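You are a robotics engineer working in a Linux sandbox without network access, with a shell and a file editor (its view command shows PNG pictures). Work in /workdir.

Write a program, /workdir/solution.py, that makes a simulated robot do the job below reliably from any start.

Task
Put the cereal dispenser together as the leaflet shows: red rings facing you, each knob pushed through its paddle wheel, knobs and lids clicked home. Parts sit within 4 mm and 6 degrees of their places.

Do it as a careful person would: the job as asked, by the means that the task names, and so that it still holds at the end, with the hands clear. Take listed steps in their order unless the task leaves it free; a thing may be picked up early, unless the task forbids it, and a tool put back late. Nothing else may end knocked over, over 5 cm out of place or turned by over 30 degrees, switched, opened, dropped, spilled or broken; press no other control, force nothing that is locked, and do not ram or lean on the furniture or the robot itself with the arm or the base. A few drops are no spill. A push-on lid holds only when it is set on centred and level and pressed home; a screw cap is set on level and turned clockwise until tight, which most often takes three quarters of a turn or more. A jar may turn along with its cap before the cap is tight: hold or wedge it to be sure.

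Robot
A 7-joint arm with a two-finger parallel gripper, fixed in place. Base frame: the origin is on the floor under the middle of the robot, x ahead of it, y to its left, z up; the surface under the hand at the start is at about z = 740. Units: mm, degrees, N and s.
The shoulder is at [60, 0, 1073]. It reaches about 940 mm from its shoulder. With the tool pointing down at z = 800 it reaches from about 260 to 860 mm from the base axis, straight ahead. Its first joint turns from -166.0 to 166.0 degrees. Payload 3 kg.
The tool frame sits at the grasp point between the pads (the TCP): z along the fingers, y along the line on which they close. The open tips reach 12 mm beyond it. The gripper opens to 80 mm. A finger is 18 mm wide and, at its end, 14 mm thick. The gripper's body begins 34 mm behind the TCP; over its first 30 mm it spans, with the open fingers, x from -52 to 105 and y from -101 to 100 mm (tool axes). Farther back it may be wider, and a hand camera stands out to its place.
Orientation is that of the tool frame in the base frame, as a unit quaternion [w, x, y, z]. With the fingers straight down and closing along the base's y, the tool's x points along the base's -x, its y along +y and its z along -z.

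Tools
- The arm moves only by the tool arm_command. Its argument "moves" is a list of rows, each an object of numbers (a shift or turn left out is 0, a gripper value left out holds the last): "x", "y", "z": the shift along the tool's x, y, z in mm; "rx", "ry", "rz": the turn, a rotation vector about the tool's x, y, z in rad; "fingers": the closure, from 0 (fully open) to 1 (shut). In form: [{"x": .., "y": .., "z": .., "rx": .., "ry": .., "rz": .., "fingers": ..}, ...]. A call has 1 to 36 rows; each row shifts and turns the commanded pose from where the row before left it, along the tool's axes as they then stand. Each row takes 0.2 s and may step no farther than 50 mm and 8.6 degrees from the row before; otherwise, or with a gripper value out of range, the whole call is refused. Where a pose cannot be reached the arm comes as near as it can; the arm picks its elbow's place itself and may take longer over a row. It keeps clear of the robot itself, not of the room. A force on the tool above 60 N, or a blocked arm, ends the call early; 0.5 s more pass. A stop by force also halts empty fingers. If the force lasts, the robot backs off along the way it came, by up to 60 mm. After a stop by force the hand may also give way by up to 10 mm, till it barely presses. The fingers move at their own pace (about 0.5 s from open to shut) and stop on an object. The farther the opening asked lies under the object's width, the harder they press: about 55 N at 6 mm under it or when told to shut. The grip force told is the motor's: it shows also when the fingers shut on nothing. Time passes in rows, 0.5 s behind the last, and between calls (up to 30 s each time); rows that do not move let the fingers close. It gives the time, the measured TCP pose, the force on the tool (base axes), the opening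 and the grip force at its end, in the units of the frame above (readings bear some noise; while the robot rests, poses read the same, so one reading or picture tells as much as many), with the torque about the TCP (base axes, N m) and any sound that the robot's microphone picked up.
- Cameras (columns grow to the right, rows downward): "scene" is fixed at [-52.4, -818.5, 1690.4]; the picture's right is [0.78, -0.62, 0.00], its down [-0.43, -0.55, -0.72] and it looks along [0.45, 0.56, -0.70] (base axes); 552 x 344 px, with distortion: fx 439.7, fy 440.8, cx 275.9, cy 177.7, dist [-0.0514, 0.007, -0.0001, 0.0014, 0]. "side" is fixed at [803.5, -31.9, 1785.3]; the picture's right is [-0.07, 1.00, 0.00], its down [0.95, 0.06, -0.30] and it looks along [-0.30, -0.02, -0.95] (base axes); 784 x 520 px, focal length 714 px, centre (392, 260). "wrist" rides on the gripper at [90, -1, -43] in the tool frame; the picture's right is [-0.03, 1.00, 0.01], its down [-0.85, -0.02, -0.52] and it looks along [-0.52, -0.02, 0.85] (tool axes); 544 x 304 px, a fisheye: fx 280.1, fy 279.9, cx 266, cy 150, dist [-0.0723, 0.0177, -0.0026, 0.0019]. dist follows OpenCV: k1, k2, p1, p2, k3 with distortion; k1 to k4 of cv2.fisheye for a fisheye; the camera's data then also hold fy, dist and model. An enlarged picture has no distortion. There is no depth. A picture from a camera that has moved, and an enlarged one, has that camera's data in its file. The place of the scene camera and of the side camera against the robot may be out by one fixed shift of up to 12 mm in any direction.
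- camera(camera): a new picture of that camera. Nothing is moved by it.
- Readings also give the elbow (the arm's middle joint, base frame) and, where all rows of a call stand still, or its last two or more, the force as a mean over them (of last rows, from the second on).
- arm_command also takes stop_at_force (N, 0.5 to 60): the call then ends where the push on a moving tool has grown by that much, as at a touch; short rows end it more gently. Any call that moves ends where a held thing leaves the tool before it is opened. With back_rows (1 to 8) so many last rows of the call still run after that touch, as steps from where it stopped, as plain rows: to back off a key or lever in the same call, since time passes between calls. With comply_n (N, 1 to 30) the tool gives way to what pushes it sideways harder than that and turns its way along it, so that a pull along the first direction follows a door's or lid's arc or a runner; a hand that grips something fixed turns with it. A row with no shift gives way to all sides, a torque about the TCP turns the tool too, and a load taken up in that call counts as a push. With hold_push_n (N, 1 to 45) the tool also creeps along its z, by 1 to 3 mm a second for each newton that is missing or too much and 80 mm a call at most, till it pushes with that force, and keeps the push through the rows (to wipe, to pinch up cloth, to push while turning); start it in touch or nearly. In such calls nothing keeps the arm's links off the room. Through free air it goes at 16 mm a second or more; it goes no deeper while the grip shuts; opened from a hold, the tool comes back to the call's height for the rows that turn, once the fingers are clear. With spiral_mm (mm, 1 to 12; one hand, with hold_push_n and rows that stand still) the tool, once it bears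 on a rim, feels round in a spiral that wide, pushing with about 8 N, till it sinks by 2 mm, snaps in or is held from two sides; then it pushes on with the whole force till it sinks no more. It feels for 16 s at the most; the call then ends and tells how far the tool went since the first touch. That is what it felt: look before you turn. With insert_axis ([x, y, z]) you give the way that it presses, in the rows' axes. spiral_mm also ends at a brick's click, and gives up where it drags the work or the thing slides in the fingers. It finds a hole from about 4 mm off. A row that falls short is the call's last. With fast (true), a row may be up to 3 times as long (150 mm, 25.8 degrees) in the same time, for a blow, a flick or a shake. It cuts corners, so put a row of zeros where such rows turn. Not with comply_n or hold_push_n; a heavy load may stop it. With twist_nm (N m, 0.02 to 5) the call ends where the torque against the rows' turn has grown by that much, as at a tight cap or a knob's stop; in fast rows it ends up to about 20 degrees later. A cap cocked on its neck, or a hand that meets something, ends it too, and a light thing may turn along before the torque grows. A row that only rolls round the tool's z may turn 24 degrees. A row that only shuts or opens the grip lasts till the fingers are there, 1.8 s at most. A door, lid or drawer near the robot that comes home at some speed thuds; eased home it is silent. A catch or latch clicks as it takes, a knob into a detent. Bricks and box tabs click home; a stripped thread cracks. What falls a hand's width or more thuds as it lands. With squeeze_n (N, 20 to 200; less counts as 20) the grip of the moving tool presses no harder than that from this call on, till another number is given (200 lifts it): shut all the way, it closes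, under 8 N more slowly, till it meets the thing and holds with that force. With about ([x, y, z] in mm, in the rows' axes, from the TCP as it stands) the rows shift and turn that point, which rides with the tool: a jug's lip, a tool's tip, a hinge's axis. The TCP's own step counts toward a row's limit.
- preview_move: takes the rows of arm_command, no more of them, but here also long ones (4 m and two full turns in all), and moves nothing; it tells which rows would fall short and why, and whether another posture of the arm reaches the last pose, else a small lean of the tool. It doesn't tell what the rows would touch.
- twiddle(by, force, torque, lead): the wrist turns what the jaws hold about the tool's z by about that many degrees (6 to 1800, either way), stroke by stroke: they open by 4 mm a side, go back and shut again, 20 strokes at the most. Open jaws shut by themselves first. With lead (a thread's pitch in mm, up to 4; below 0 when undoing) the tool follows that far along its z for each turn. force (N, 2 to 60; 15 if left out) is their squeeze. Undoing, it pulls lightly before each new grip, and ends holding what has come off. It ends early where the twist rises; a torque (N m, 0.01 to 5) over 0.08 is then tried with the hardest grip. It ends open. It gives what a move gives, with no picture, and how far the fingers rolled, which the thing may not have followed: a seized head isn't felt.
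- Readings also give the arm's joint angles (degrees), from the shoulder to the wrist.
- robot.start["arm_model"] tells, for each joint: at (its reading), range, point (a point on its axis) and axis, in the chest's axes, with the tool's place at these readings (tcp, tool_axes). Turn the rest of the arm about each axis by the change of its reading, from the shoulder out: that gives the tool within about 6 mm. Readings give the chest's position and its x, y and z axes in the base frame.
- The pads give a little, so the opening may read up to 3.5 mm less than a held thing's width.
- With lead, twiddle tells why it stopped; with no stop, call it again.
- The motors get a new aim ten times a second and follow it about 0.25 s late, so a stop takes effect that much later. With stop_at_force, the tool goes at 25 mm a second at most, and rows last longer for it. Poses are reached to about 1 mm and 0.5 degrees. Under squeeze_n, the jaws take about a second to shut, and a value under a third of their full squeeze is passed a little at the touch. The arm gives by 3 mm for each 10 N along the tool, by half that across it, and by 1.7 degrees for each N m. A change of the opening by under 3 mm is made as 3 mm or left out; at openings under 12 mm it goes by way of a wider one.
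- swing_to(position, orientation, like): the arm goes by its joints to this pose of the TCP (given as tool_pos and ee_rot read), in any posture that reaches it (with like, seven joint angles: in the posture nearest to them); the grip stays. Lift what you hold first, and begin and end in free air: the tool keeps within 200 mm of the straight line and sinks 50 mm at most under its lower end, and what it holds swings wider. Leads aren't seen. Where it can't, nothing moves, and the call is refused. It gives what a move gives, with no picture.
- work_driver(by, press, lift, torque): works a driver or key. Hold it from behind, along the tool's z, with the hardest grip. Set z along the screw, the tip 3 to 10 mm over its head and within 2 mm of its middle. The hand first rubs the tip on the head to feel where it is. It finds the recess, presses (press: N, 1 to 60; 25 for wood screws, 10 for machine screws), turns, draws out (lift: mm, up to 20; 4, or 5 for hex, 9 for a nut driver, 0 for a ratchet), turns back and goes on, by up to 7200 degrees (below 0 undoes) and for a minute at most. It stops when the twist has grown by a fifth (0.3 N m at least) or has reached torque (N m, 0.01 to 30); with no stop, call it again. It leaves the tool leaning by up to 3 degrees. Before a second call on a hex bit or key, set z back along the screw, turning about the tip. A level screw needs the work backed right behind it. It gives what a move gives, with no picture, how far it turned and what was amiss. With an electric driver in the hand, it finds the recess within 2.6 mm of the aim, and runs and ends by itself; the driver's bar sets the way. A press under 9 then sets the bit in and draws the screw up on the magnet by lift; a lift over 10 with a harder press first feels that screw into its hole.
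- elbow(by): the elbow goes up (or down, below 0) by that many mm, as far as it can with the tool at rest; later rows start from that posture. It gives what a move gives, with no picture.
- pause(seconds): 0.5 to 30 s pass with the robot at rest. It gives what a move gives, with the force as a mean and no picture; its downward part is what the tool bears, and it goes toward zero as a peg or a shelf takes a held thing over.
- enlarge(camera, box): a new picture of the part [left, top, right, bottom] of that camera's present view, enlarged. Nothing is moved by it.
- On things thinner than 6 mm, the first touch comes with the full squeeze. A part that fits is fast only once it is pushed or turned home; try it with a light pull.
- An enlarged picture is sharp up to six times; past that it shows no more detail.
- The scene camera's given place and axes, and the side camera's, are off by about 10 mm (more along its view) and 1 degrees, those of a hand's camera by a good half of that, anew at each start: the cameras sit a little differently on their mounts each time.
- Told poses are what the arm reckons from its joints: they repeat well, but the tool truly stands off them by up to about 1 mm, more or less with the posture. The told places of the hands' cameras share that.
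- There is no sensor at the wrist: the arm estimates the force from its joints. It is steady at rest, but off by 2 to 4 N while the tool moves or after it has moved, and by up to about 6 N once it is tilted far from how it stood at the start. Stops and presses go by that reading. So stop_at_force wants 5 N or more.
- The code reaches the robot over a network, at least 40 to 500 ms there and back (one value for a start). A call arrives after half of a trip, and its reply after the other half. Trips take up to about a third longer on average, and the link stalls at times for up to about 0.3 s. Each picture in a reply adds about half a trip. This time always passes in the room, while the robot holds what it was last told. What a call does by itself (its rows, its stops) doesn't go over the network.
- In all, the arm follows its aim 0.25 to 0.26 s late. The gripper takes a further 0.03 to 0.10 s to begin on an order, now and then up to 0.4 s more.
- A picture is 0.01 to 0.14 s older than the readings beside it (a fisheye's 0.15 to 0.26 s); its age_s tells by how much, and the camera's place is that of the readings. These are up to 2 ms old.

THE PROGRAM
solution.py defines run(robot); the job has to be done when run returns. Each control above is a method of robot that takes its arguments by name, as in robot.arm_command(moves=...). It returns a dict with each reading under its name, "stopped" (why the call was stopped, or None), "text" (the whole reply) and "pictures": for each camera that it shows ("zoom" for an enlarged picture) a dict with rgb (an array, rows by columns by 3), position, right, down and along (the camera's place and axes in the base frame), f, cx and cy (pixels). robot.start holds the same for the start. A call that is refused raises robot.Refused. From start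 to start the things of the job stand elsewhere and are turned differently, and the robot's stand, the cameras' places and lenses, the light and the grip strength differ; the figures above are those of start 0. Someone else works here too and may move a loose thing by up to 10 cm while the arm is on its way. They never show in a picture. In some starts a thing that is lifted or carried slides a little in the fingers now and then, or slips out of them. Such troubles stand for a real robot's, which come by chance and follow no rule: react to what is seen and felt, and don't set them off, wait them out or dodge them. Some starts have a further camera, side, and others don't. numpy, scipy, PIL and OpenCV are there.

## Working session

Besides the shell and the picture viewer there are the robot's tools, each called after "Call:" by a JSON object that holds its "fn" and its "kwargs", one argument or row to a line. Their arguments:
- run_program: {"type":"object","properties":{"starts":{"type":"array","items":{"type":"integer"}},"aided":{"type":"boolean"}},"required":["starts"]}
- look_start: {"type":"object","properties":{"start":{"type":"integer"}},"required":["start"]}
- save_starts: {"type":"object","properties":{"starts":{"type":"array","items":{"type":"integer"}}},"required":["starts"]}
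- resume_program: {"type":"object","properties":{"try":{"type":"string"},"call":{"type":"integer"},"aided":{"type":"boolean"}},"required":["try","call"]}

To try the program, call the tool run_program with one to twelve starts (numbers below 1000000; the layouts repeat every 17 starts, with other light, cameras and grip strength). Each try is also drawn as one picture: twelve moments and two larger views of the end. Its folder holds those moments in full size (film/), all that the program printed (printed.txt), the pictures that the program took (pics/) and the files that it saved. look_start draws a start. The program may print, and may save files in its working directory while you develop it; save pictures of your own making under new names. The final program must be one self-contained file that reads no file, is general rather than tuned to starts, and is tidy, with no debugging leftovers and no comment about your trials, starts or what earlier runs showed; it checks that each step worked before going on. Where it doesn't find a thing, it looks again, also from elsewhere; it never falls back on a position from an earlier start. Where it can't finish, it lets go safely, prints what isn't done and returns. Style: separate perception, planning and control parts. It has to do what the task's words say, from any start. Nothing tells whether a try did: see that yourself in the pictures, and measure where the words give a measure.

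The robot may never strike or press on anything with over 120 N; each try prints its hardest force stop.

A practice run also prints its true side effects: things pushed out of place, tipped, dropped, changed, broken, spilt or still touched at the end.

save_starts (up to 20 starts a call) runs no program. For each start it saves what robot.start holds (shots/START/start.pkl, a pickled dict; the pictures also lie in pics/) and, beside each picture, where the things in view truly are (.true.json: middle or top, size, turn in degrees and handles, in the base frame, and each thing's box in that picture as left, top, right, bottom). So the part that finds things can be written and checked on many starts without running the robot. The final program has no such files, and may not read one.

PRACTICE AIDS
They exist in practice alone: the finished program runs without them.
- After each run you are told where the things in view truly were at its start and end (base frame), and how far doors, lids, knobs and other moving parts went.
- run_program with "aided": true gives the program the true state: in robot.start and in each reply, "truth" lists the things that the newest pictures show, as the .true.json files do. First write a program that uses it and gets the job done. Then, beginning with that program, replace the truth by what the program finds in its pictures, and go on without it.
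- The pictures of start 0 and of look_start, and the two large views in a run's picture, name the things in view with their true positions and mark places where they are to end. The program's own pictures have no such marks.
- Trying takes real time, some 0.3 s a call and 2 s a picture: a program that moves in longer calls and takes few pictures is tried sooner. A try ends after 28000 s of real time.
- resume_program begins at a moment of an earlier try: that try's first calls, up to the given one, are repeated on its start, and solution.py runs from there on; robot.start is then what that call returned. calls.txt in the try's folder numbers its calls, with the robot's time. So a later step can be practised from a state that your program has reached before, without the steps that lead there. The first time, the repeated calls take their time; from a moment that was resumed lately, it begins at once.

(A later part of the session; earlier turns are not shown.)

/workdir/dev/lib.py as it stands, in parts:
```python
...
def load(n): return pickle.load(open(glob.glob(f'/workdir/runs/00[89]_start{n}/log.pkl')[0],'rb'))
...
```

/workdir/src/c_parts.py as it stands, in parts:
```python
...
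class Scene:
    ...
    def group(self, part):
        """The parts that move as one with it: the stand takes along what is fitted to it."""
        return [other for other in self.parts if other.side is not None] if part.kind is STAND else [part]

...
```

View /workdir/runs/033_start40/film.png

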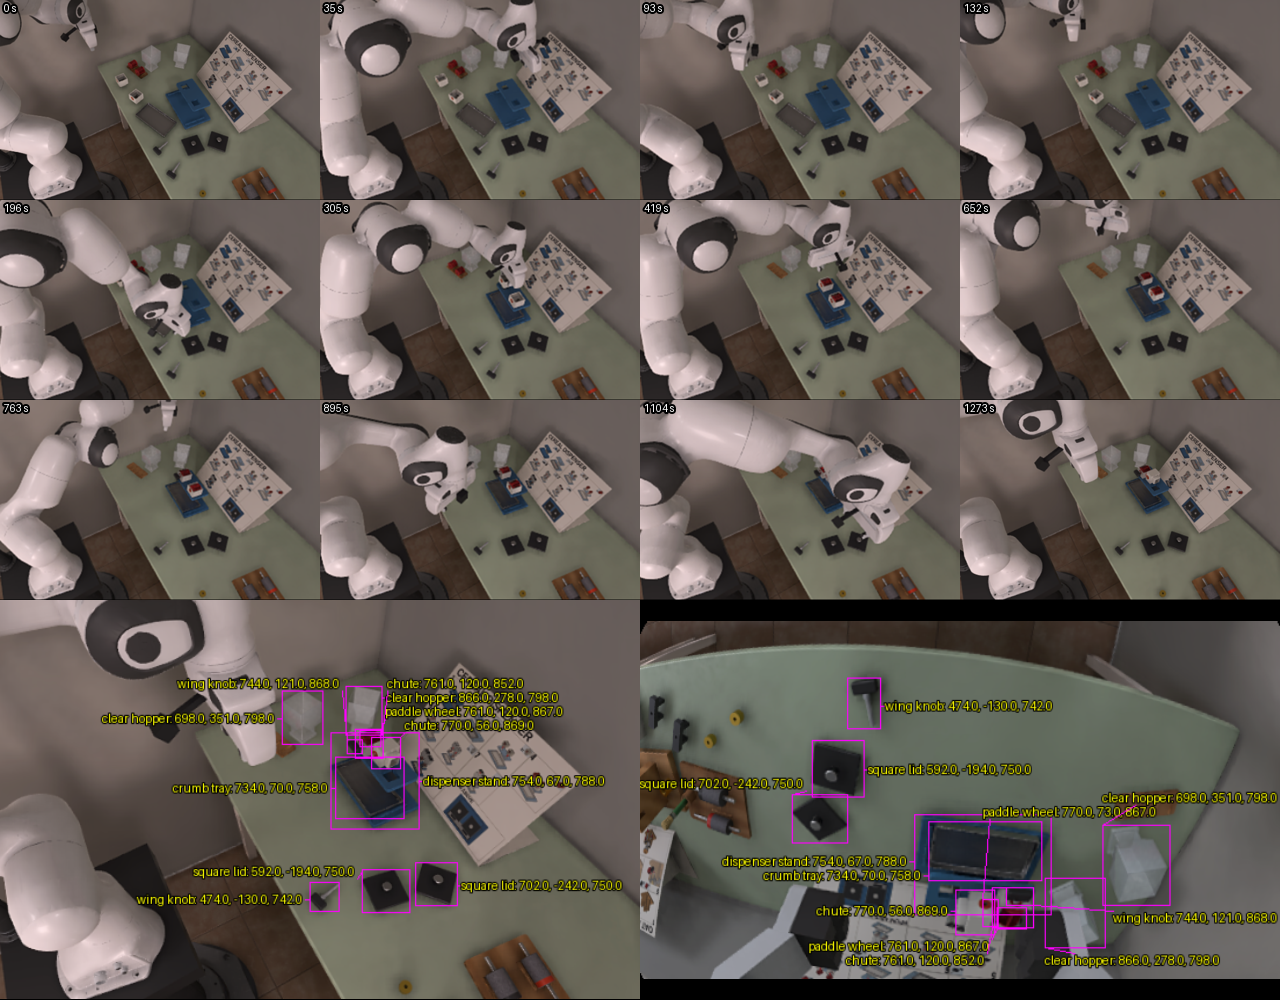

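```bash
cd /workdir && grep -n 'stand sup\|SETBACK\|REFUSED' runs/033_start40/log.txt | cut -c1-140 | head -40; echo; grep -n -B5 'SETBACK' runs/033_start40/log.txt | grep -v SETB | cut -c1-150 | sed -n '1,50p'
```

```text
84:    o24 stand sup 0.27 [-2.   0.1  0.   0.   0.   0. ] at [698.9  -5.3 734.7] -9.0
110:    o28 stand sup 0.48 [3.2 0.1 0.2 0.  0.  0.2] at [702.1  -5.7 734.9] -8.9
136:    o36 stand sup 0.47 [-0.8  0.2  0.2  0.   0.  -0.1] at [701.3  -5.3 735.1] -8.9
235:!! SETBACK bring/sight the chute is not where it was
248:    o63 stand sup 0.47 [0.1 0.1 0.  0.  0.  0. ] at [716.6   4.5 734.7] -7.4
320:!! SETBACK bring/sight the chute is not where it was
333:    o88 stand sup 0.49 [-0.2  0.4  0.   0.   0.  -0.2] at [725.5  28.1 734.7] -8.5
371:!! SETBACK bring/sight the chute is not where it was
384:    o104 stand sup 0.43 [ 0.   0.6  0.   0.   0.  -0.3] at [734.6  48.6 734.7] -9.3
425:!! SETBACK bring/sight the chute is not where it was
437:    o120 stand sup 0.43 [ 0.   0.3  0.   0.   0.  -0.2] at [744.4  65.2 734.7] -9.7
478:!! SETBACK bring/sight the chute is not where it was
491:    o136 stand sup 0.36 [ 0.3  0.4  0.   0.   0.  -0. ] at [748.4  65.9 734.7] -7.7
533:!! REFUSED swing_to {'position': array([737.2,  53.8, 928.1]), 'orientation': array([-0. ,  1. , -0.1, -0. ]), 'like': array([   4.5,   
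542:!! SETBACK bring/sight the chute is not where it was
555:    o152 stand sup 0.34 [0.1 0.5 0.  0.  0.  0. ] at [753.3  68.9 734.7] -5.8
597:!! SETBACK bring/sight the chute is not where it was
610:    o168 stand sup 0.34 [-0.   0.4  0.   0.   0.   0.1] at [753.3  68.8 734.7] -5.6
650:!! SETBACK bring/sight the chute is not where it was

230-  288 t438 fetch/pick arm_c  [441.1, -131.0, 746.9] F [4.5, -1.8, 0.3] w 38.6 
231-  289 t440 pick/back_off arm_c  [441.3, -130.9, 791.5] F [3.7, -1.2, -0.5] w 38.6 
232-  290 t442 bring/travel arm_c  [441.4, -131.1, 883.0] F [3.0, -2.2, -0.7] w 38.6 
233-  291 t446 travel/swing swing  [704.6, 87.4, 927.1] F [4.1, -2.2, 0.8] w 38.6 
234-    o60 chute sup 0.24 [ 4.3 -0.2 -0.6  0.   0.   1.1] at [716.6  45.2 823.4] -7.0
--
315-  385 t604 fetch/pick arm_c  [442.5, -131.1, 748.5] F [5.4, -0.1, 1.0] w 38.6 
316-  386 t605 pick/back_off arm_c  [442.9, -130.9, 793.0] F [5.3, -2.3, -1.6] w 38.6 
317-  387 t608 bring/travel arm_c  [443.0, -131.9, 883.5] F [2.8, -3.0, -0.8] w 38.6 
318-  388 t612 travel/swing swing  [706.3, -7.8, 928.3] F [3.7, -1.6, 0.2] w 38.6 
319-    o85 chute sup 0.28 [ 0.3 -1.2  0.6  0.   0.  -1. ] at [713.2 -49.8 824.1] -8.5
--
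366-  447 t709 fetch/pick arm_c  [442.5, -131.2, 747.3] F [3.8, -0.5, -1.2] w 38.6 
367-  448 t710 pick/back_off arm_c  [442.3, -131.2, 791.8] F [4.7, -0.9, -2.5] w 38.6 
368-  449 t713 bring/travel arm_c  [443.0, -131.1, 882.0] F [3.9, -2.3, -2.3] w 38.6 
369-  450 t717 travel/swing swing  [714.2, 17.3, 927.8] F [3.9, -1.2, -1.6] w 38.6 
370-    o101 chute sup 0.35 [ 0.4 -2.9 -0.7  0.   0.  -0.1] at [721.  -27.8 822.8] -8.8
--
420-  509 t815 fetch/pick arm_c  [444.3, -132.1, 746.9] F [5.5, -1.5, -0.3] w 38.6 
421-  510 t816 pick/back_off arm_c  [443.8, -131.9, 791.7] F [4.6, -0.5, -2.2] w 38.6 
422-  511 t819 bring/travel arm_c  [443.7, -132.6, 881.9] F [5.2, 0.6, 0.9] w 38.6 
423-  512 t823 travel/swing swing  [723.0, 37.4, 927.4] F [2.7, -1.2, -1.7] w 38.6 
424-    o117 chute sup 0.30 [ 1.9 -1.3 -0.6  0.   0.   0.4] at [730.9  -5.9 822.9] -9.1
--
473-  570 t918 fetch/pick arm_c  [445.5, -133.1, 746.8] F [5.0, -0.8, 0.2] w 38.6 
474-  571 t920 pick/back_off arm_c  [444.9, -132.4, 791.2] F [4.8, -0.8, -1.3] w 38.6 
475-  572 t922 bring/travel arm_c  [444.6, -132.8, 882.1] F [2.3, -0.4, -1.0] w 38.6 
476-  573 t927 travel/swing swing  [732.6, 54.3, 926.7] F [2.7, 0.6, 0.5] w 38.6 
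477-    o133 chute sup 0.27 [ 4.3 -1.  -0.4  0.   0.   1.9] at [742.8  10.6 823.2] -7.9
--
537-  637 t1033 travel/swing swing  [587.6, -66.6, 830.7] F [3.5, 0.5, 1.5] w 38.6 
538-  638 t1034 travel/swing swing  [634.4, -43.3, 839.4] F [4.4, 0.1, 0.0] w 38.6 
539-  639 t1036 travel/swing swing  [686.9, -5.9, 870.8] F [5.0, -2.0, 0.4] w 38.6 
540-  640 t1037 travel/swing swing  [737.2, 54.1, 928.7] F [4.6, -0.1, 0.4] w 38.6 
541-    o149 chute sup 0.22 [-2.5  5.1  0.1  0.   0.  -0.3] at [742.8  18.3 823.6] -8.2
--
592-  698 t1132 fetch/pick arm_c  [447.0, -133.2, 749.0] F [3.0, -0.9, -0.7] w 38.6 
593-  699 t1134 pick/back_off arm_c  [446.4, -133.2, 793.5] F [5.9, -0.9, -0.3] w 38.6 
594-  700 t1137 bring/travel arm_c  [446.1, -133.8, 913.7] F [4.8, -1.2, -0.3] w 38.6 
595-  701 t1142 travel/swing swing  [744.4, 55.2, 928.3] F [4.2, -1.6, -0.5] w 38.6 
596-    o165 chute sup 0.17 [ 2.9  3.3 -0.3  0.   0.  -1.5] at [754.5  18.7 823.2] -7.5
--
645-  760 t1238 pick/back_off arm_c  [447.3, -134.5, 793.8] F [3.3, -1.5, -0.6] w 38.6 
646-  761 t1242 bring/travel arm_c  [448.0, -134.4, 913.2] F [4.2, -3.3, 0.4] w 38.6 
647-  762 t1246 travel/swing swing  [744.8, 55.6, 928.0] F [4.6, -2.0, 1.3] w 38.6 
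648-  763 t1247 bring/sight pause  [744.6, 55.4, 927.8] F [4.6, -1.9, 1.4] w 38.6 
649-    o181 chute sup 0.17 [ 2.7  2.9 -0.2  0.   0.  -1.6] at [754.5  18.3 823.3] -7.3
```

```bash
cd /workdir && cat src/i_planner* src/h_kin*
```

```text
SURVEY_HEIGHT = 410  # of the camera over the table; the hand then passes over everything on it
BACK = shift(z=-40)  # from a grip to where the fingers are clear of the part
HOVER = 45  # from that much higher still, the part is in the middle of the picture


@dataclass(eq=False)
class Grip:
    tool: np.ndarray  # the tool's pose in the part's frame
    width: float  # of the part between the pads
    opening: float  # of the fingers before and after
    drop: float  # how far over its seat the part is let go, where the fingers cannot follow it


def grips(kind, scale, for_fitting):
    """The ways to hold a part. There are more of them for only moving it about the table or turning it over."""
    def grip(spot, yaw, pitch, width, drop=0.0, play=11.0):
        return Grip(hand(scale * np.array(spot), yaw, pitch), scale * width, min(80, scale * width + play), drop)

    others = []
    if kind is STAND:  # by the bridge between its holes
        fitting = [grip((6, 0, 108), yaw, 0, 75) for yaw in (0, 180)]
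    elif kind is TRAY:  # by a side wall, short of the shelf
        fitting = [grip((x, y, 18.5), 0, pitch, 2.7, play=20)
                   for y, (x, pitch) in product((-98.6, 98.6), ((-28, 10), (-38, 0), (-42, -8)))]
        others = [grip((0, y, 18.5), 0, -30, 2.7, play=20) for y in (-98.6, 98.6)]
    elif kind is CHUTE:  # across two walls
        fitting = [grip((0, 0, 49), 0, pitch, 56) for pitch in (0, 18, -18, 34, -36)]
        others = [grip((side * x, 0, z), 0, side * pitch, 56) for side in (-1, 1)
                  for x, z, pitch in ((-12, 48, 30), (-12, 48, 60), (-12, 40, 90), (-16, 28, 118), (-16, 26, 152))]
        others.append(grip((0, 0, 25), 0, 180, 56))
    elif kind is WHEEL:  # by its two ends, or by the rim of one
        fitting = [grip((0, 0, 21), 90, 0, 46, drop=6)]
        fitting += [grip((x, 0, 1), 0, pitch, 45, drop=26 + abs(pitch) / 6)
                    for x, pitch in ((-19, 0), (-19, 18), (-19, 32), (19, -25))]
        others = [grip((-19, 0, 0), 0, pitch, 45) for pitch in (65, 90)]
    elif kind is KNOB:  # by the wing's ends, with the camera over the shaft
        height = 12.3 / scale - 7.8
        fitting = [grip((2, 0, height), 180, 0, 41.5)]
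        others = [grip((x, 0, height + abs(pitch) / 15), yaw, pitch, width) for (x, width), (yaw, pitch) in
                  product(((2, 41.5), (33, 7.9)), ((0, 0), (0, -15), (0, -30), (180, 0)))]
    elif kind is HOPPER:  # by a wall, toward the corner over which the hand leans; else by its neck or skirt
        fitting = [grip((np.clip(-0.45 * pitch, -14, 14), y, min(125, 117 + abs(pitch) / 3)), 0, pitch, 2.9, play=14)
                   for y, pitch in product((-41.4, 41.4), (0, 13, -13, 24, -24, 35, -35, 45, -45))]
        others = [grip((-20 * side, 0, 15 + pitch / 10), 0, side * pitch, 53)
                  for side, pitch in product((-1, 1), (65, 90, 115))]
        others += [grip((x, 0, 4), 0, pitch, 64.4) for x, pitch in ((0, 180), (-20, 140), (20, -125))]
    else:  # a lid, by its handle
        fitting = [grip((0, 0, 27 + abs(pitch) / 12), yaw, pitch, 22.4)
                   for yaw, pitch in product((0, 45), (0, 18, -20, -32))]
    return fitting if for_fitting else [replace(way, drop=0) for way in fitting] + others


def awkwardness(tool, joints):
    """How far the hand is from hanging straight down with its camera toward the robot, and the arm from plain."""
    yaw = wrap(bearing(tool[:3, 1]) - 90 - bearing(tool[:3, 3]))
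    return (180 - lean(tool)) / 15 + abs(yaw) / 90 + (abs(joints[2]) + abs(joints[4])) / 20


class Planner:
    """Chooses grips, viewpoints and routes that the arm reaches and that keep clear of the work."""

    def __init__(self, reading, scene, vision):
        self.kinematics, self.scene, self.vision = Kinematics(reading), scene, vision
        self.tried = []  # tool poses that were used before, so that a second attempt differs from the first
        self.body = np.concatenate([lattice(low, high, 16) for low, high in (
            ((-26, -102, -110), (26, 102, -34)), ((-52, -45, -110), (33, 45, -34)), ((-32, -75, -110), (32, 75, -34)))])
        self.camera = np.r_[lattice((-18, -24, -30), (20, 24, 14), 16), lattice((-55, -20, -90), (20, 20, -30), 25)]

    def arm_balls(self, joints):
        """The tool's pose, and the middles and radii of balls that cover the hand, its camera and the forearm."""
        tool = self.kinematics.forward(joints)[0]
        middles, radii = self.kinematics.forearm(joints)
        points = carry(tool, np.r_[self.body, self.camera + self.vision.mount[:3, 3]])
        return tool, np.r_[points, middles], np.r_[np.zeros(len(points)), radii]

    def room(self, joints, opening, part, in_hand=None):
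        """The least distance from the arm and its load to the work. The fingers are free to touch the part."""
        tool, middles, radii = self.arm_balls(joints)
        if in_hand is not None:
            load = self.scene.bulk(part.kind, tool @ in_hand)
            middles, radii = np.r_[middles, load], np.r_[radii, np.zeros(len(load))]
        fingers = [carry(tool @ place, FINGER_BULK.triangles[:, 0]) for place in finger_places(opening)]
        return min(self.scene.distance(np.concatenate(fingers), part).min(),
                   (np.minimum(self.scene.distance(middles, part), middles[:, 2] - self.scene.table) - radii).min())

    def wall_room(self, joints):
        _, middles, radii = self.arm_balls(joints)
        return (self.scene.wall_gap(middles) - radii).min()

    def above(self, tool, height):
        """The pose that much higher and its joint angles, drawn toward the middle of the arm's reach if need be."""
        outward = unit(tool[:3, 3] * (1, 1, 0)) * np.sign(550 - norm(tool[:2, 3]))
        for drawn in (0, 25, 50, 90, 140):
            raised = pose(height * UP + min(drawn, height) * outward) @ tool
            joints = self.kinematics.posture(raised)
            if joints is not None and self.wall_room(joints) > 3:
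                return raised, joints
        return None, None

    def cost(self, tool, grip, part):
        """What speaks against coming to this pose and leaving it again; infinite if that cannot be done."""
        if lean(tool) < 114 or abs(tool[2, 1]) > 0.42:
            return np.inf
        joints = self.kinematics.posture(tool)
        if joints is None or abs(joints[2]) > 25:
            return np.inf
        room = min(self.room(joints, grip.opening, part), self.wall_room(joints) - 4)
        ways = map(self.kinematics.posture, (shift(z=HOVER) @ tool, tool @ BACK))
        if room < 1 or any(way is None or self.room(way, grip.opening, part) < 1 for way in ways):
            return np.inf
        if self.above(tool @ BACK, HOVER)[0] is None:
            return np.inf
        overhang = self.scene.overhang(self.arm_balls(joints)[1]).max()
        repeats = sum(max(gap(tool, other)) < 8 for other in self.tried)
        return awkwardness(tool, joints) + max(0, 16 - room) / 3 + max(0, overhang - 30) / 30 + 2 * repeats

    def takings(self, parts, for_fitting):
        """The ways to take up one of some like parts: the cost, the part, the grip and the spin that it is under."""
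        kind = parts[0].kind
        ways = [(self.cost(part.pose @ spun @ grip.tool, grip, part), part, grip, spun)
                for part, grip, spun in product(parts, grips(kind, self.scene.scale, for_fitting), kind.spins)]
        return [way for way in ways if way[0] < np.inf]

    def plan(self, takings, goal, spins_after):
        """Which part to take to the goal, by which grip, and how it is then turned there; or None."""
        plans, giving = [], {}
        for taking, part, grip, spun in takings:
            for spin in spins_after(spun):
                key = part, grip, id(spin)
                if key not in giving:
                    giving[key] = self.cost(shift(z=grip.drop) @ goal @ spin @ grip.tool, grip, part) + grip.drop / 8
                plans.append((taking + giving[key], part, replace(grip, tool=spun @ grip.tool), spin @ inv(spun)))
        cost, *plan = min(plans, key=itemgetter(0), default=[np.inf])
        return plan if cost < np.inf else None

    def plan_fitting(self, parts, seat):
        """A plan for one of some like parts. A chute has to stand, so that its ring is known, and keeps its front."""
        kind, takings = parts[0].kind, self.takings(parts, True)
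        if kind is CHUTE:
            return self.plan([way for way in takings if lean(way[1].pose) < 45], seat, lambda spun: [spun])
        return self.plan(takings, seat, lambda _: [spin for spin in kind.spins if lean(spin) < 1])

    def moves(self, part, lies, spots):
        """Plans, each with its goal, for putting the part down in one of these lies at a free spot."""
        scene, takings = self.scene, self.takings([part], False) if lies else []
        for lie, spot in product(lies, spots):
            for yaw in range(0, lie.symmetry, 45):
                goal = scene.laid(lie, spot, bearing(spot) - 25 - yaw)
                if lie.steady and scene.distance(scene.bulk(part.kind, goal), part).min() > 25:
                    if plan := self.plan(takings, goal, lambda _: part.kind.spins):
                        yield plan, goal

    def plan_making_room(self, wanted, seat):
        """A move that sets a fallen part up, or frees a hemmed-in one: it or a neighbour goes where another was."""
        def lies_from(part, as_it_is):
            return part.kind.lies[:part.kind.lies.index(scene.lie_of(part)[0]) + as_it_is]

        scene, fallback = self.scene, None
        gaps = {part: scene.distance_to(part, scene.bulk(wanted.kind, wanted.pose)).min() - (part is wanted)
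                for part in scene.parts if part.side is None}
        for part in sorted((part for part in gaps if gaps[part] < 120), key=gaps.get):
            spots = scene.spots[np.argsort(abs(norm(scene.spots[:, :2], axis=1) - 520) / 3 - scene.distance(scene.spots, part))]
            for plan, goal in self.moves(part, lies_from(part, True), spots[:6]):
                fallback = fallback or (plan, goal)
                origin, part.pose = part.pose, goal
                helps = self.plan_fitting([wanted], seat) or any(self.moves(wanted, lies_from(wanted, False), spots[:2]))
                part.pose = origin
                if helps:
                    return plan, goal
        if not fallback:
            raise Setback(f"the {wanted.kind.name} cannot be reached")
        return fallback

    def is_free(self, tool, opening):
        joints = self.kinematics.posture(tool)
        if joints is None or self.wall_room(joints) < 25:
            return False
        return self.room(joints, opening, self.scene.held, self.scene.in_hand) > 25

    def viewpoint(self, point, yaw, slant, height):
        """A pose with the camera at that height over the table, looking at the point along yaw and slanted."""
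        mount, outward = self.vision.mount, bearing(point)
        tilt = np.degrees(np.arctan2(-mount[0, 2], mount[2, 2]))
        easy_slant = np.degrees(np.arctan2(norm(point[:2]) - 420, height))
        for easing, rise in product(np.linspace(0, 1, 9), (0, 60, 120)):
            tool = hand((0, 0, 0), yaw + easing * wrap(outward - yaw), slant + easing * (easy_slant - slant) - tilt)
            camera = tool @ mount
            distance = (point[2] - self.scene.table - height - rise) / camera[2, 2]
            tool[:3, 3] = point - carry(camera, (0, 0, distance))
            if norm((tool @ mount)[:2, 3]) > 295 and self.is_free(tool, 80):
                return tool
        return None

    def view_past_load(self, target, tool, opening):
        """A pose near the given one, turned the same way, from which the held part hides little of the target."""
        scene, mount, rated = self.scene, self.vision.mount, []
        blockers = [(FINGER_BULK, inv(mount) @ place) for place in finger_places(opening)]
        blockers.append((scene.held.kind.shape, scene.sized(inv(mount) @ scene.in_hand)))
        for offset in product(range(-70, 71, 35), range(-70, 71, 35), (55, 95, 135)):
            seen = scene.sized(inv(pose(offset) @ tool @ mount) @ target.pose)
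            points, _ = Sight(self.vision.whole, target.kind.shape, None, blockers).visible(seen, 8)
            whole, _ = target.kind.shape.outline(inv(seen)[:3, 3], 8)
            rated.append((len(points) / len(whole) - norm(offset) / 500, pose(offset) @ tool))
        for _, view in sorted(rated, key=itemgetter(0), reverse=True):
            if self.is_free(view, opening):
                return view
        raise Setback(f"the {target.kind.name} cannot be seen from anywhere")

    def inboard(self, tool, joints):
        """The pose and joint angles, drawn so far from the wall that the hand can swing and turn."""
        lacking = 200 - self.scene.wall_gap(tool[:3, 3])
        drawn = pose(-lacking * self.scene.wall[:3, 1]) @ tool
        posture = self.kinematics.posture(drawn) if lacking > 0 else None
        return (tool, joints) if posture is None else (drawn, posture)

    def route(self, start, joints, target, opening):
        """Four poses with their joint angles: above the start, before and after the swing, and above the target."""
        scene = self.scene
        for height in min(start[2, 3], target[2, 3]) + np.arange(0, 480, 30):
            first = self.above(start, height - start[2, 3]) if height > start[2, 3] else (start, joints)
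            last = self.above(target, max(0, height - target[2, 3]))
            if first[0] is None or last[0] is None:
                continue
            stops = [first, self.inboard(*first), self.inboard(*last), last]
            legs = [np.linspace(one, other, 2 + int(np.abs(other - one).max() / 3))
                    for (_, one), (_, other) in zip(stops, stops[1:])]
            if (all(self.room(angles, opening, scene.held, scene.in_hand) > 22 for angles in np.concatenate(legs))
                    and min(map(self.wall_room, legs[1])) > 15):
                return stops
        raise Setback("there is no free way for the arm")


# ======================================================================================================
# Planning
# ======================================================================================================

def hand(position, yaw=0.0, pitch=0.0):
    """A tool pose with the fingers down. The camera trails the heading yaw; pitch swings the tips ahead."""
    return upright(position, yaw) @ turn("y", 180 - pitch)


class Kinematics:
    """The arm's joints: where they put the tool, and a posture with the elbow up for a pose."""

    def __init__(self, reading):
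        model = reading["arm_model"]
        chest = pose(reading["chest position"], np.transpose(reading["chest axes"]))
        self.zero = np.array(model["at"])
        self.points = carry(chest, model["point"])
        self.axes = unit(np.array(model["axis"]) @ chest[:3, :3].T)
        self.tool = chest @ pose(model["tcp"], np.transpose(model["tool_axes"]))
        self.low, self.high = np.transpose(model["range"]) + np.array([[5], [-5]])
        self.low[1:4], self.high[2:4] = (-62, -55, 36), (55, 169)  # the elbow stays up, neither stretched nor folded

    def forward(self, joints):
        """The tool's pose, and a point and the direction of each joint's axis."""
        link, points, axes = np.eye(4), [], []
        for point, axis, angle in zip(self.points, self.axes, joints - self.zero):
            points.append(carry(link, point))
            axes.append(link[:3, :3] @ axis)
            spin = cv2.Rodrigues(axis * np.radians(angle))[0]
            link = link @ pose(point - spin @ point, spin)
        return link @ self.tool, np.array(points), np.array(axes)

    def posture(self, target):
        """Joint angles that reach the pose, or None."""
        azimuth = bearing(target[:3, 3] - self.points[0])
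        middle = (self.low[6] + self.high[6]) / 2
        roll = middle + wrap(azimuth - bearing(target[:3, 1]) + 90 - middle)
        easy = np.clip([azimuth, 10, 0, 115, 0, 55, roll], self.low + 1, self.high - 1)
        pull = np.array([0.002, 0.002, 0.03, 0.002, 0.01, 0.002, 0.002])

        def misses(joints):
            tool = self.forward(joints)[0]
            twist = cv2.Rodrigues(tool[:3, :3] @ target[:3, :3].T)[0].ravel()
            return np.r_[tool[:3, 3] - target[:3, 3], 200 * twist, pull * (joints - easy)]

        def slopes(joints):
            tool, points, axes = self.forward(joints)
            return np.r_[np.radians(np.c_[np.cross(axes, tool[:3, 3] - points), 200 * axes].T), np.diag(pull)]

        for swivel in (0, 80, -80):
            guess = easy + swivel * np.array([0, 0, 0, 0, 1, 0, 0])
            guess[6] = np.clip(middle + wrap(roll - swivel - middle), self.low[6] + 1, self.high[6] - 1)
            best = least_squares(misses, guess, slopes, (self.low, self.high), ftol=1e-3, max_nfev=50)
            if norm(best.fun[:6]) < 1.0:
                return best.x
            if best.x[3] < self.low[3] + 2:
                break
        return None

    def forearm(self, joints):
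        """Balls that cover the forearm and the wrist: their middles and radii."""
        _, points, axes = self.forward(joints)
        wrist, along, across = points[5], axes[4], axes[5]
        last = points[6] + axes[6] * ((wrist - points[6]) @ axes[6])
        middles = [wrist, wrist + 78 * across, wrist + 80 * across - 75 * along, wrist + 45 * across - 150 * along,
                   wrist - 230 * along, last - 35 * axes[6], last + 25 * axes[6], last + 70 * axes[6]]
        return np.array(middles), np.array([55, 55, 45, 55, 60, 52, 52, 48])
```

```bash
cd /workdir && cat dev/lib.py; sed -n '289,292p;386,389p' runs/033_start40/calls.txt | cut -c1-330; sed -n '531,541p' runs/033_start40/log.txt | cut -c1-420
```

```text
import glob,pickle,time,sys
for f in sorted(glob.glob('/workdir/src/*.py')): exec(compile(open(f).read(),f,'exec'))
np.set_printoptions(precision=2,suppress=True,linewidth=200)
NAMES={'dispenser stand':STAND,'crumb tray':TRAY,'chute':CHUTE,'paddle wheel':WHEEL,'wing knob':KNOB,'clear hopper':HOPPER,'square lid':LID}
def load(n): return pickle.load(open(glob.glob(f'/workdir/runs/00[89]_start{n}/log.pkl')[0],'rb'))
def true_scene(truth):
    sc=Scene(); st=[t for t in truth if t['name']=='dispenser stand'][0]
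    sc.table=st['foot_top_z'][0]; sc.scale=st['size'][0]/250
    for t in truth:
        k=NAMES.get(t['name'])
        if not k: continue
        P=upright([*t['centre'][:2],sc.table+k.lies[0].place[2,3]*sc.scale],t['yaw']+90)
        if k is KNOB: P=P@shift(-29.5*sc.scale)
        sc.parts.append(Part(k,P))
    return sc
def overlay(im,sight,values,col=(0,255,255),k=1):
    p,_=sight.visible(sight.place(values),1.5)
    for u in sight.picture.project(carry(sight.place(values),p)):
        cv2.circle(im,tuple(np.rint(((u+.5)*k-.5)*16).astype(int)),8,col,-1,cv2.LINE_AA,4)
    return im
BYNAME={k.name:k for k in KINDS}
def replay(run,idx=None,sel=lambda r:True):
    """yields (i, record, vision, part, picture)"""
    d=pickle.load(open(f'/workdir/runs/{run}/fits.pkl','rb')); whole=Picture(d['whole'])
    for i,r in enumerate(d['pics']):
        if (idx is not None and i not in idx) or not sel(r): continue
        data=dict(r['data'],rgb=cv2.imdecode(r['png'],1)); p=Picture(data,None if data.get('model')=='fisheye' else whole); p.tool=r['tool']; p.fingers=r['fingers']
        for pl in p.fingers: p.cover(FINGER_BULK,inv(r['mount'])@pl)
        v=Vision.__new__(Vision); v.mount=r['mount']; v.whole=whole; v.scene=sc=Scene(); sc.scale=r['scale']; sc.table=r['table']
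        part=Part(BYNAME[r['kind']],r['pose'],0 if r['kind']=='stand' else None); sc.parts=[Part(BYNAME[n],P,s) for n,P,s in r['others']]+[part]
        yield i,r,v,part,p
def draw(v,part,p,poses):
    cam=p.tool@v.mount; im=p.rgb[...,::-1].copy()
    for P,col in zip(poses,((0,255,255),(0,0,255),(255,255,0))):
        pl=v.scene.sized(inv(cam)@P); pts,_=Sight(p,part.kind.shape,None,v.scene.in_the_way(part,cam)).visible(pl,8*norm(pl[:3,3])/p.focal)
        for u in p.project(carry(pl,pts)): cv2.circle(im,tuple(np.rint(u*16).astype(int).tolist()),12,col,-1,cv2.LINE_AA,4)
    return im
def planner_for(sc,mount,n=0):
    v=Vision.__new__(Vision); v.mount=mount; v.scene=sc; st=pickle.load(open(f'/workdir/shots/{n}/start.pkl','rb')); v.whole=Picture(st['pictures']['wrist'])
    return Planner(st,sc,v)
def why(pl,T,g,part):
    sc=pl.scene; q=pl.kinematics.posture(T)
    if q is None: return 'noIK'
    if pl.above(T,HOVER)[0] is None: return 'noIKhover'
    m,r=pl.kinematics.forearm(q)
    sets=dict(body=(carry(T,pl.body[pl.body[:,0]>-35]),0),block=(carry(T,pl.body[pl.body[:,0]<-35]),0),cam=(carry(T,pl.camera+pl.vision.mount[:3,3]),0),arm=(m,r),fing=(np.concatenate([carry(T@p,FINGER_BULK.triangles[:,0]) for p in finger_places(g.opening)]),0))
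    o=[f'{n}-{p.kind.name[-5:]}' for n,(P,r) in sets.items() for p in sc.parts if p is not part and (sc.distance_to(p,P)-r).min()<2]
    o+=[n+'-table' for n in('body','block','cam') if sets[n][0][:,2].min()<sc.table+2]
    return '+'.join(o) or 'ok'
import json
def wholes(run,idx,v):
    out=[]; st=pickle.load(open(f'/workdir/runs/{run}/fits.pkl','rb')); r=st['pics'][0]
    told_mount=inv(r['tool'])@Picture(dict(r['data'],rgb=np.zeros((9,9,3)))).told
    for i in idx:
        f=f'/workdir/runs/{run}/pics/{i:03d}_wrist'; d=json.load(open(f+'.json')); d['rgb']=cv2.imread(f+'.png')[...,::-1]
        p=Picture(d); p.tool=p.told@inv(told_mount)
        for pl in finger_places(14): p.cover(FINGER_BULK,inv(v.mount)@pl)
        out.append(p)
    return out
289 439.5 s arm_command
290 442.0 s arm_command
291 446.3 s swing_to
292 447.4 s pause
386 604.9 s arm_command
387 607.8 s arm_command
388 611.9 s swing_to
389 613.0 s pause
  632 t1024 pick/back_off arm_c  [444.6, -133.8, 794.0] F [4.7, -1.2, -0.6] w 38.6 
  633 t1027 bring/travel arm_c  [445.7, -133.6, 913.6] F [3.5, -2.1, 1.2] w 38.6 
!! REFUSED swing_to {'position': array([737.2,  53.8, 928.1]), 'orientation': array([-0. ,  1. , -0.1, -0. ]), 'like': array([   4.5,   31.3,   -0. ,   95.6,   -0. ,   53. , -167.6])} it found no way there; nothing moved from [-121.9, 37.8, 97.9, 150.2, -52.6, 49.9, -172.8]
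  634 t1029 travel/swing swing  [480.9, -115.5, 888.7] F [3.1, 0.9, -0.3] w 38.6 
  635 t1030 travel/swing swing  [514.1, -98.1, 861.9] F [4.9, -1.3, 1.3] w 38.6 
  636 t1032 travel/swing swing  [548.5, -82.9, 840.0] F [4.3, -1.4, -0.5] w 38.6 
  637 t1033 travel/swing swing  [587.6, -66.6, 830.7] F [3.5, 0.5, 1.5] w 38.6 
  638 t1034 travel/swing swing  [634.4, -43.3, 839.4] F [4.4, 0.1, 0.0] w 38.6 
  639 t1036 travel/swing swing  [686.9, -5.9, 870.8] F [5.0, -2.0, 0.4] w 38.6 
  640 t1037 travel/swing swing  [737.2, 54.1, 928.7] F [4.6, -0.1, 0.4] w 38.6 
    o149 chute sup 0.22 [-2.5  5.1  0.1  0.   0.  -0.3] at [742.8  18.3 823.6] -8.2
```

```bash
cd /workdir && cat src/c_parts*
```

```text
# ======================================================================================================
# The parts, at the kit's nominal size. In each part's frame z is up and x points to the dispenser's back.
# ======================================================================================================

ALONG_X = turn("y", 90)
RING = shift(-28, 0, 47) @ turn("y", -90)
BRIGHT, DARK, PALE, RED, BLUE = (0.33, 0.33, 0.33), (-0.33, -0.33, -0.33), (0, -2.2, 3), (1, -1, 0), (-1, 0, 1)


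def stand_shape():
    shape = Shape().loft(pillow(77.5, 125, 0, 16, 5.5)).loft(slab(50, 96, 103, 115, 8.3), shift(18.6))
    shape.loft(slab(10, 44.5, 16, 103, 2.5), shift(56.5), creases=False)
    for side in (-1, 1):
        shape.loft(pillow(55, 4, 14, 25, 2), shift(-10.5, side * 105.5))
        shape.mark(oblong(18.45, 18.45, 115), shift(2.55, side * 56))
    return shape


def tray_shape():
    """Its walls mirror the table, so only the rim counts."""
    shape = Shape().loft(slab(55, 100, 0, 17.5, 4.5)).without_edges()
    return shape.mark(oblong(54.6, 99.6, 17.5, 4)).mark(oblong(52.8, 97.8, 17.5, 2))


def chute_shape():
    shape = Shape().loft(squares((28, 20), (28, 60))).mark(oblong(23.9, 23.9, 60))
    return shape.loft(squares((16, 0), (18, 2), (18, 20)), creases=False)


def wheel_shape():
    """Its paddles stand at any angle, so only the end discs count."""
    shape = Shape().loft(circles((21, -20), (21, 20)), ALONG_X).without_edges()
    for end in (ALONG_X, inv(ALONG_X)):
        shape.loft(circles((22.45, 20), (22.45, 23)), end).mark(circle(6.4, 23), end)
    return shape


def knob_shape():
    shaft = circles((6, 10.7), (6, 19.1), (3.95, 19.1), (3.95, 65.9), (1.9, 69.5))
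    return Shape().loft(pillow(10.75, 20.75, -7.8, 7.8, 3.75)).loft(shaft, ALONG_X)


def hopper_shape():
    profile = squares((32.2, 0), (32.2, 7.5), (26.5, 7.5), (26.5, 38.5), (42.8, 58), (42.8, 135.4))
    return Shape().loft(profile, creases=False)


def lid_shape():
    plate = [oblong(half, half, z, 2) for half, z in ((44, 8), (44, 11.8), (41.9, 14))]
    shape = Shape().loft(plate, creases=False).loft(squares((37, 0), (39.5, 2.5), (39.5, 8)), creases=False)
    return shape.loft(circles((11.2, 14), (11.2, 32), (10.6, 33.4), (9.2, 34)), creases=False)


def finger_shape():
    """The pad and the tip of the finger on the tool's +y side, with the gripping face at y = 0."""
    return Shape().loft(slab(8, 5, -5.8, 9.5), shift(-0.2, 4.9))


def finger_places(opening):
    return [turn("z", yaw) @ shift(y=opening / 2) for yaw in (0, 180)]


@dataclass(eq=False)
class Lie:
    """A way in which a part rests, and how it then looks from above."""
    place: np.ndarray  # the part's pose in a level frame on the table
    symmetry: int  # it looks the same after this turn about the vertical
    plan_height: float = 0  # the height over the table at which it shows its plan; a clear part shows none
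    plan: list = ()  # rectangles: middle along x, half sizes, and 1, or -1 for the opposite tint
    steady: bool = True  # whether it can be put on the bare table that way


@dataclass(eq=False)
class Kind:
    name: str
    count: int
    shape: Shape
    boxes: list  # lowest and highest corner of each box that the part fills
    spins: list  # the turns after which its shape is the same
    tint: tuple  # weights of red, green and blue in which it stands out from the table; None for a mirror
    lies: list  # first the one in which it is laid out, then those into which it may fall
    clear: float = 0.45  # the least support of a fit that is believed
    host: "Kind" = None  # what it is fitted to
    seat: tuple = (0, 0, 0)  # its origin in the host's frame, on the left side

    def __post_init__(self):
        self.bulk = np.concatenate([lattice(low, high, 20) for low, high in self.boxes])


def spins(about_z=360, about_x=360):
    return [turn("x", roll) @ turn("z", yaw) for roll in range(0, 360, about_x) for yaw in range(0, 360, about_z)]


ON_SIDE, UPSIDE_DOWN = turn("y", 90), turn("y", 180)
STAND = Kind("stand", 1, stand_shape(),
             [((-78, -125, 0), (78, 125, 16)), ((46, -45, 16), (67, 45, 103)), ((-32, -96, 103), (69, 96, 115)),
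              ((-66, -110, 16), (45, -101, 25)), ((-66, 101, 16), (45, 110, 25))],
             spins(), BLUE, [Lie(shift(), 360, 9, [(0, 77, 124, 1)])], clear=0.25)
TRAY = Kind("crumb tray", 1, tray_shape(), [((-55, -100, 0), (55, 100, 18))],
            spins(180), None, [Lie(shift(), 180, 16, [(0, 54, 99, 1)])], clear=0.25, host=STAND, seat=(-10, 0, 16))
CHUTE = Kind("chute", 2, chute_shape(), [((-28, -28, 20), (28, 28, 60)), ((-18, -18, 0), (18, 18, 20))],
             spins(90), BRIGHT,
             [Lie(shift(), 90, 60, [(0, 28.5, 28.5, 1), (0, 23.5, 23.5, -1)]),
              Lie(shift(-35, 0, 14.8) @ turn("y", 61), 360, 48, [(0, 31, 28, 1), (17, 12, 24, -1)], steady=False),
              Lie(shift(-40, 0, 28) @ ON_SIDE, 360, 50, [(0, 20, 28, 1), (-30, 10, 18, 1)]),
              Lie(shift(z=60) @ UPSIDE_DOWN, 90, 40, [(0, 28.5, 28.5, 1)])],
             host=STAND, seat=(2.55, 56, 95))
WHEEL = Kind("paddle wheel", 2, wheel_shape(), [((-23, -22, -15), (23, 22, 15)), ((-23, -15, -22), (23, 15, 22))],
             spins(180, 30), RED,
             [Lie(shift(z=30), 180, 33, [(0, 24, 23, 1)], steady=False),
              Lie(shift(z=22.45), 180, 25, [(0, 24, 23, 1)], steady=False),
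              Lie(shift(z=23) @ ON_SIDE, 90, 38, [(0, 22, 22, 1)])],
             host=CHUTE, seat=(0, 0, 47))
KNOB = Kind("wing knob", 2, knob_shape(), [((-11, -21, -8), (11, 21, 8)), ((11, -5, -5), (70, 5, 5))],
            spins(about_x=180), DARK, [Lie(shift(z=7.8), 360, 8, [(0, 11.5, 21.5, 1), (41, 29, 4, -1)])],
            host=CHUTE, seat=(-47.1, 0, 47))
HOPPER = Kind("hopper", 2, hopper_shape(), [((-43, -43, 45), (43, 43, 135)), ((-32, -32, 0), (32, 32, 45))],
              spins(90), PALE,
              [Lie(shift(), 90), Lie(shift(-96, 0, 42.8) @ ON_SIDE, 360), Lie(shift(z=135.4) @ UPSIDE_DOWN, 90)],
              clear=0.35, host=CHUTE, seat=(0, 0, 52.5))
LID = Kind("lid", 2, lid_shape(), [((-44, -44, 0), (44, 44, 14)), ((-11, -11, 14), (11, 11, 34))],
           spins(90), DARK, [Lie(shift(), 90, 10, [(0, 44, 44, 1)])], host=HOPPER, seat=(0, 0, 127.4))
KINDS = (STAND, TRAY, CHUTE, WHEEL, KNOB, HOPPER, LID)  # in the leaflet's order

FINGER = finger_shape()
FINGER_BULK = Shape().loft([oblong(half_x, half_y, z) + (0, y, 0) for half_x, half_y, y, z in
                            ((12, 12, 16, -40), (11, 11, 16, -22), (10, 8.5, 8, -6), (10, 8, 7.5, 11))])


@dataclass(eq=False)
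class Part:
    kind: Kind
    pose: np.ndarray
    side: int = None  # once it belongs to the dispenser: 1 on the left, -1 on the right, 0 in the middle


class Scene:
    """What is known of the work: the table's height, the kit's size and where its parts are."""

    def __init__(self):
        self.table = 740.0
        self.scale = 1.0
        self.parts = []
        self.wall = shift(y=2000)  # a frame on the table's left end, with y pointing into the wall there
        self.spread = np.zeros((1, 3))  # the lines that bound the robot and the kit as it was laid out
        self.spots = np.zeros((0, 3))  # places on the bare table where parts have lain
        self.held = None
        self.in_hand = None  # the held part's pose in the tool's frame

    def sized(self, matrix):
        return matrix @ np.diag([self.scale] * 3 + [1])

    def bulk(self, kind, place):
        return carry(self.sized(place), kind.bulk)

    def of_kind(self, kind, sides=(None, -1, 0, 1)):
        return [part for part in self.parts if part.kind is kind and part.side in sides]

    def middle(self, part):
        return self.bulk(part.kind, part.pose).mean(0)

    def top(self, part):
        return self.bulk(part.kind, part.pose)[:, 2].max()

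    def lie_of(self, part):
        """The lie that the part is nearest to, and the level frame of that lie."""
        frames = [(lie, part.pose @ spin @ inv(pose(self.scale * lie.place[:3, 3], lie.place[:3, :3])))
                  for lie, spin in product(part.kind.lies, part.kind.spins)]
        return min(frames, key=lambda entry: round(lean(entry[1])))

    def laid(self, lie, spot, yaw):
        """The pose of a part that lies at the spot, on the table or on the stand's foot."""
        low = np.array([[*spot[:2], self.table + 8]])
        on_foot = any(self.distance_to(stand, low)[0] == 0 for stand in self.of_kind(STAND))
        floor = upright((*spot[:2], self.table + 17 * self.scale * on_foot), yaw)
        return floor @ pose(self.scale * lie.place[:3, 3], lie.place[:3, :3])

    def let_fall(self, part):
        """Lowers the part onto what is under it."""
        points = self.bulk(part.kind, part.pose)
        falls = np.linspace(0, points[:, 2].min() - self.table, 100)
        fall = next((fall for fall in falls if self.distance(points - fall * UP, part).min() == 0), falls[-1])
        part.pose = shift(z=-fall) @ part.pose

    def may_hold(self, kind, points):
        """Where a missing part of that kind can be: near the kit, and not in a loose part or in its like."""
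        flat = np.reshape(points, (-1, 3))
        free = [self.distance_to(part, flat) > 8 for part in self.parts
                if part.side is None or part.kind is kind and kind.count > 1]
        return np.all([self.overhang(flat) < 150, self.wall_gap(flat) > 0, *free], axis=0).reshape(points.shape[:-1])

    def missing(self):
        return [kind for kind in KINDS if len(self.of_kind(kind)) < kind.count]

    def host(self, kind, side):
        return self.of_kind(kind.host, (0, side))[0]

    def seat(self, kind, side):
        return self.host(kind, side).pose @ pose(self.scale * np.multiply(kind.seat, (1, side, 1)))

    def group(self, part):
        """The parts that move as one with it: the stand takes along what is fitted to it."""
        return [other for other in self.parts if other.side is not None] if part.kind is STAND else [part]

    def move(self, part, place):
        change = place @ inv(part.pose)
        for member in self.group(part):
            member.pose = change @ member.pose

    def wall_gap(self, points):
        return -carry(inv(self.wall), points)[..., 1]

    def note_layout(self):
        for part in self.parts:
            if part.side is None and part.kind is not WHEEL and lean(part.pose) < 1 and part.pose[2, 3] < self.table + 11:
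                for spot in carry(part.pose, [(0, y, 0) for y in ((-55, 0, 55) if part.kind is TRAY else (0,))]):
                    if np.all(norm(self.spots - spot, axis=1) > 30):
                        self.spots = np.r_[self.spots, [spot]]
        self.bound([circle(150, 0), self.spots, *(self.bulk(part.kind, part.pose) for part in self.parts)])

    def bound(self, clouds):
        self.spread = ConvexHull(np.concatenate(clouds)[:, :2]).equations

    def overhang(self, points):
        """How far the points reach out beyond the kit, to where the leaflet and other things stand."""
        return (points[:, :2] @ self.spread[:, :2].T + self.spread[:, 2]).max(1)

    def in_the_way(self, part, camera):
        """The shapes that may hide the part from the camera, each with its pose in the camera's frame."""
        eye, middle = camera[:3, 3], self.middle(part)
        line = np.linspace(eye, middle, 12)
        reach = self.scale * np.ptp(part.kind.bulk, axis=0).max()
        return [(other.kind.shape, self.sized(inv(camera) @ other.pose)) for other in self.parts
                if other is not part and self.distance_to(other, line).min() < reach]

    def distance_to(self, part, points):
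        local = carry(inv(part.pose), points)
        boxes = self.scale * np.array(part.kind.boxes)
        return np.min([norm(local - np.clip(local, low, high), axis=1) for low, high in boxes], axis=0)

    def distance(self, points, but=None):
        """Each point's distance from the nearest part."""
        distances = [self.distance_to(part, points) for part in self.parts if part is not but]
        return np.min([np.full(len(points), np.inf), *distances], axis=0)
```

```bash
cd /workdir && cat > /tmp/jumps.py <<'E'
import re,glob,sys,numpy as np
for d in sorted(glob.glob('/workdir/runs/03[13]_start*')+glob.glob('/workdir/runs/02[1367]_start*')):
    L=open(d+'/log.txt').read().split('\n'); out=[]; step=''
    for i,l in enumerate(L):
        if l.startswith('=='): step=l[3:]
        m=re.match(r'\s+o\d+ (stand|chute|hopper) sup ([\d.]+) \[(.*?)\] at',l)
        if m and step and ('bring/' in L[i-1] or 'travel/swing' in L[i-1] and 'bring' in L[i-2]):
            s=np.array(m.group(3).split(),float)
            if np.hypot(*s[:2])>2.0: out.append(f'{step}:{m.group(1)} {s[0]:.1f},{s[1]:.1f} sup{m.group(2)}')
        if 'SETBACK bring/sight' in l: out.append(step+':'+l[23:40])
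    print(d[14:],' | '.join(out)[:230])
E
python3 /tmp/jumps.py; python3 -c "
import pickle;s=pickle.load(open('/workdir/shots/0/start.pkl','rb'));print(s['arm_model']['range'])"; grep -n 'stand sup\|chute sup\|^==\|snap' runs/033_start41/log.txt | cut -c1-150 | sed -n '3,45p'
```

```text
021_start1 
021_start15 
021_start2 
021_start3 chute -1:stand 3.1,0.5 sup0.50
021_start4 chute -1:stand 2.5,-0.4 sup0.46
021_start8 
023_start15 
023_start3 
023_start5 chute -1:stand 2.8,0.2 sup0.43
023_start6 lid -1:the hopper is not
023_start7 
023_start9 
026_start10 
026_start15 
026_start5 
026_start7 
027_start10 
027_start11 
027_start12 
027_start13 
027_start15 wing knob -1:chute -0.7,1.9 sup0.71
027_start7 
031_start10 chute -1:stand 2.4,-0.4 sup0.50
031_start13 
031_start14 chute -1:stand -1.8,-1.0 sup0.42
031_start16 chute -1:stand 4.0,-0.3 sup0.34 | hopper 1:chute 4.0,1.1 sup0.77 | lid 1:hopper -3.7,-1.3 sup0.50
031_start34 
031_start8 hopper 1:the hopper is not
033_start35 
033_start36 
033_start38 
033_start39 chute -1:stand 2.8,0.1 sup0.41 | lid -1:hopper 1.3,3.3 sup0.65
033_start40 wing knob 1:chute 4.3,-0.2 sup0.24 | wing knob 1:the chute is not  | wing knob -1:the chute is not  | wing knob -1:chute 0.4,-2.9 sup0.35 | wing knob -1:the chute is not  | wing knob -1:chute 1.9,-1.3 sup0.30 | wing knob -1:the ch
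033_start41 chute -1:stand 4.4,-0.7 sup0.39 | wing knob -1:chute 2.4,0.7 sup0.71 | hopper 1:chute 4.8,1.0 sup0.77
033_start43 
033_start45 
033_start46 
033_start54 chute -1:stand 2.1,-0.3 sup0.42
[[-164.0, 164.0], [-99.0, 99.0], [-164.0, 164.0], [6.0, 174.0], [-164.0, 164.0], [-33.0, 179.0], [-209.0, 119.0]]
67:== crumb tray 0
79:    o24 stand sup 0.28 [ 1.3  0.1  0.5  0.   0.  -0. ] at [736.7  98.8 744.2] -17.3
94:== chute -1
97:    o26 chute sup 0.72 [ 0.  -0.4  0.2  0.   0.  -0. ] at [545.4 340.5 744. ] 1.7
100:    o27 chute sup 0.87 [-0.2  0.   0.4  0.   0.  -0. ] at [545.2 340.5 744.4] 1.6
106:    o28 stand sup 0.39 [ 4.4 -0.7 -0.1  0.   0.   0.2] at [740.7  96.9 744.2] -17.1
120:    o33 chute sup 0.74 [ 0.3  0.9 -0.2  0.1  0.4  0.1] at [726.3  39.9 845.2] -17.1
121:== chute 1
125:    o34 chute sup 0.73 [ 0.5 -0.4 -0.1  0.   0.  -0. ] at [584.5 488.2 743.8] -5.6
128:    o35 chute sup 0.84 [-0.3 -0.3  0.5  0.   0.  -0. ] at [584.2 487.9 744.3] -5.6
135:    o36 stand sup 0.42 [ 0.2  0.3 -0.2  0.   0.   0.1] at [741.   97.1 744. ] -17.0
149:    o41 chute sup 0.76 [ 0.2  0.1 -0.   0.   0.4  0. ] at [761.3 153.4 845.2] -17.0
150:== paddle wheel -1
163:    o44 chute sup 0.83 [ 0.3  0.4 -0.1  0.   0.  -0.1] at [726.5  39.6 845.1] -17.1
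178:== paddle wheel 1
191:    o52 chute sup 0.80 [ 0.9  0.2 -0.2  0.   0.   0. ] at [762.  153.3 845. ] -17.0
206:== wing knob 1
216:    o59 stand sup 0.40 [-0.   0.2  0.   0.   0.  -0.2] at [740.7  97.7 743.7] -17.1
311:== wing knob 1
344:    o102 chute sup 0.68 [ 0.4 -0.3  0.5  0.   0.  -0. ] at [762.  153.4 845.1] -17.1
353:  496 t715 fit_knob/press_home arm_c stop10 [721.9, 166.3, 899.8] F [-3.6, 1.8, 2.3] w 43.8 heard: snap
360:== wing knob -1
373:    o109 chute sup 0.71 [ 2.4  0.7  0.5  0.   0.  -1.3] at [728.6  40.1 845.3] -18.5
381:  525 t756 install/fit_knob arm_c stop6 [684.9, 55.1, 898.9] F [-1.4, 1.1, 0.8] w 43.8 heard: snap
388:== hopper -1
400:    o116 chute sup 0.60 [ 1.1  0.  -0.4  0.   0.  -0.1] at [729.7  39.8 844.9] -18.6
415:== hopper 1
429:    o124 chute sup 0.77 [4.8 1.  0.2 0.  0.  0.4] at [766.9 153.  845.3] -16.7
445:== lid 1
467:  616 t908 fit_lid/press_home arm_c stop13 [768.2, 153.2, 1064.2] F [1.0, 0.6, 1.3] w 23.4 heard: snap | stopped in row 5: the force on the tool c
474:== lid -1
497:  647 t954 fit_lid/press_home arm_c stop33 [731.5, 41.1, 1064.3] F [-2.1, -1.1, 28.6] w 22.8 heard: snap
```

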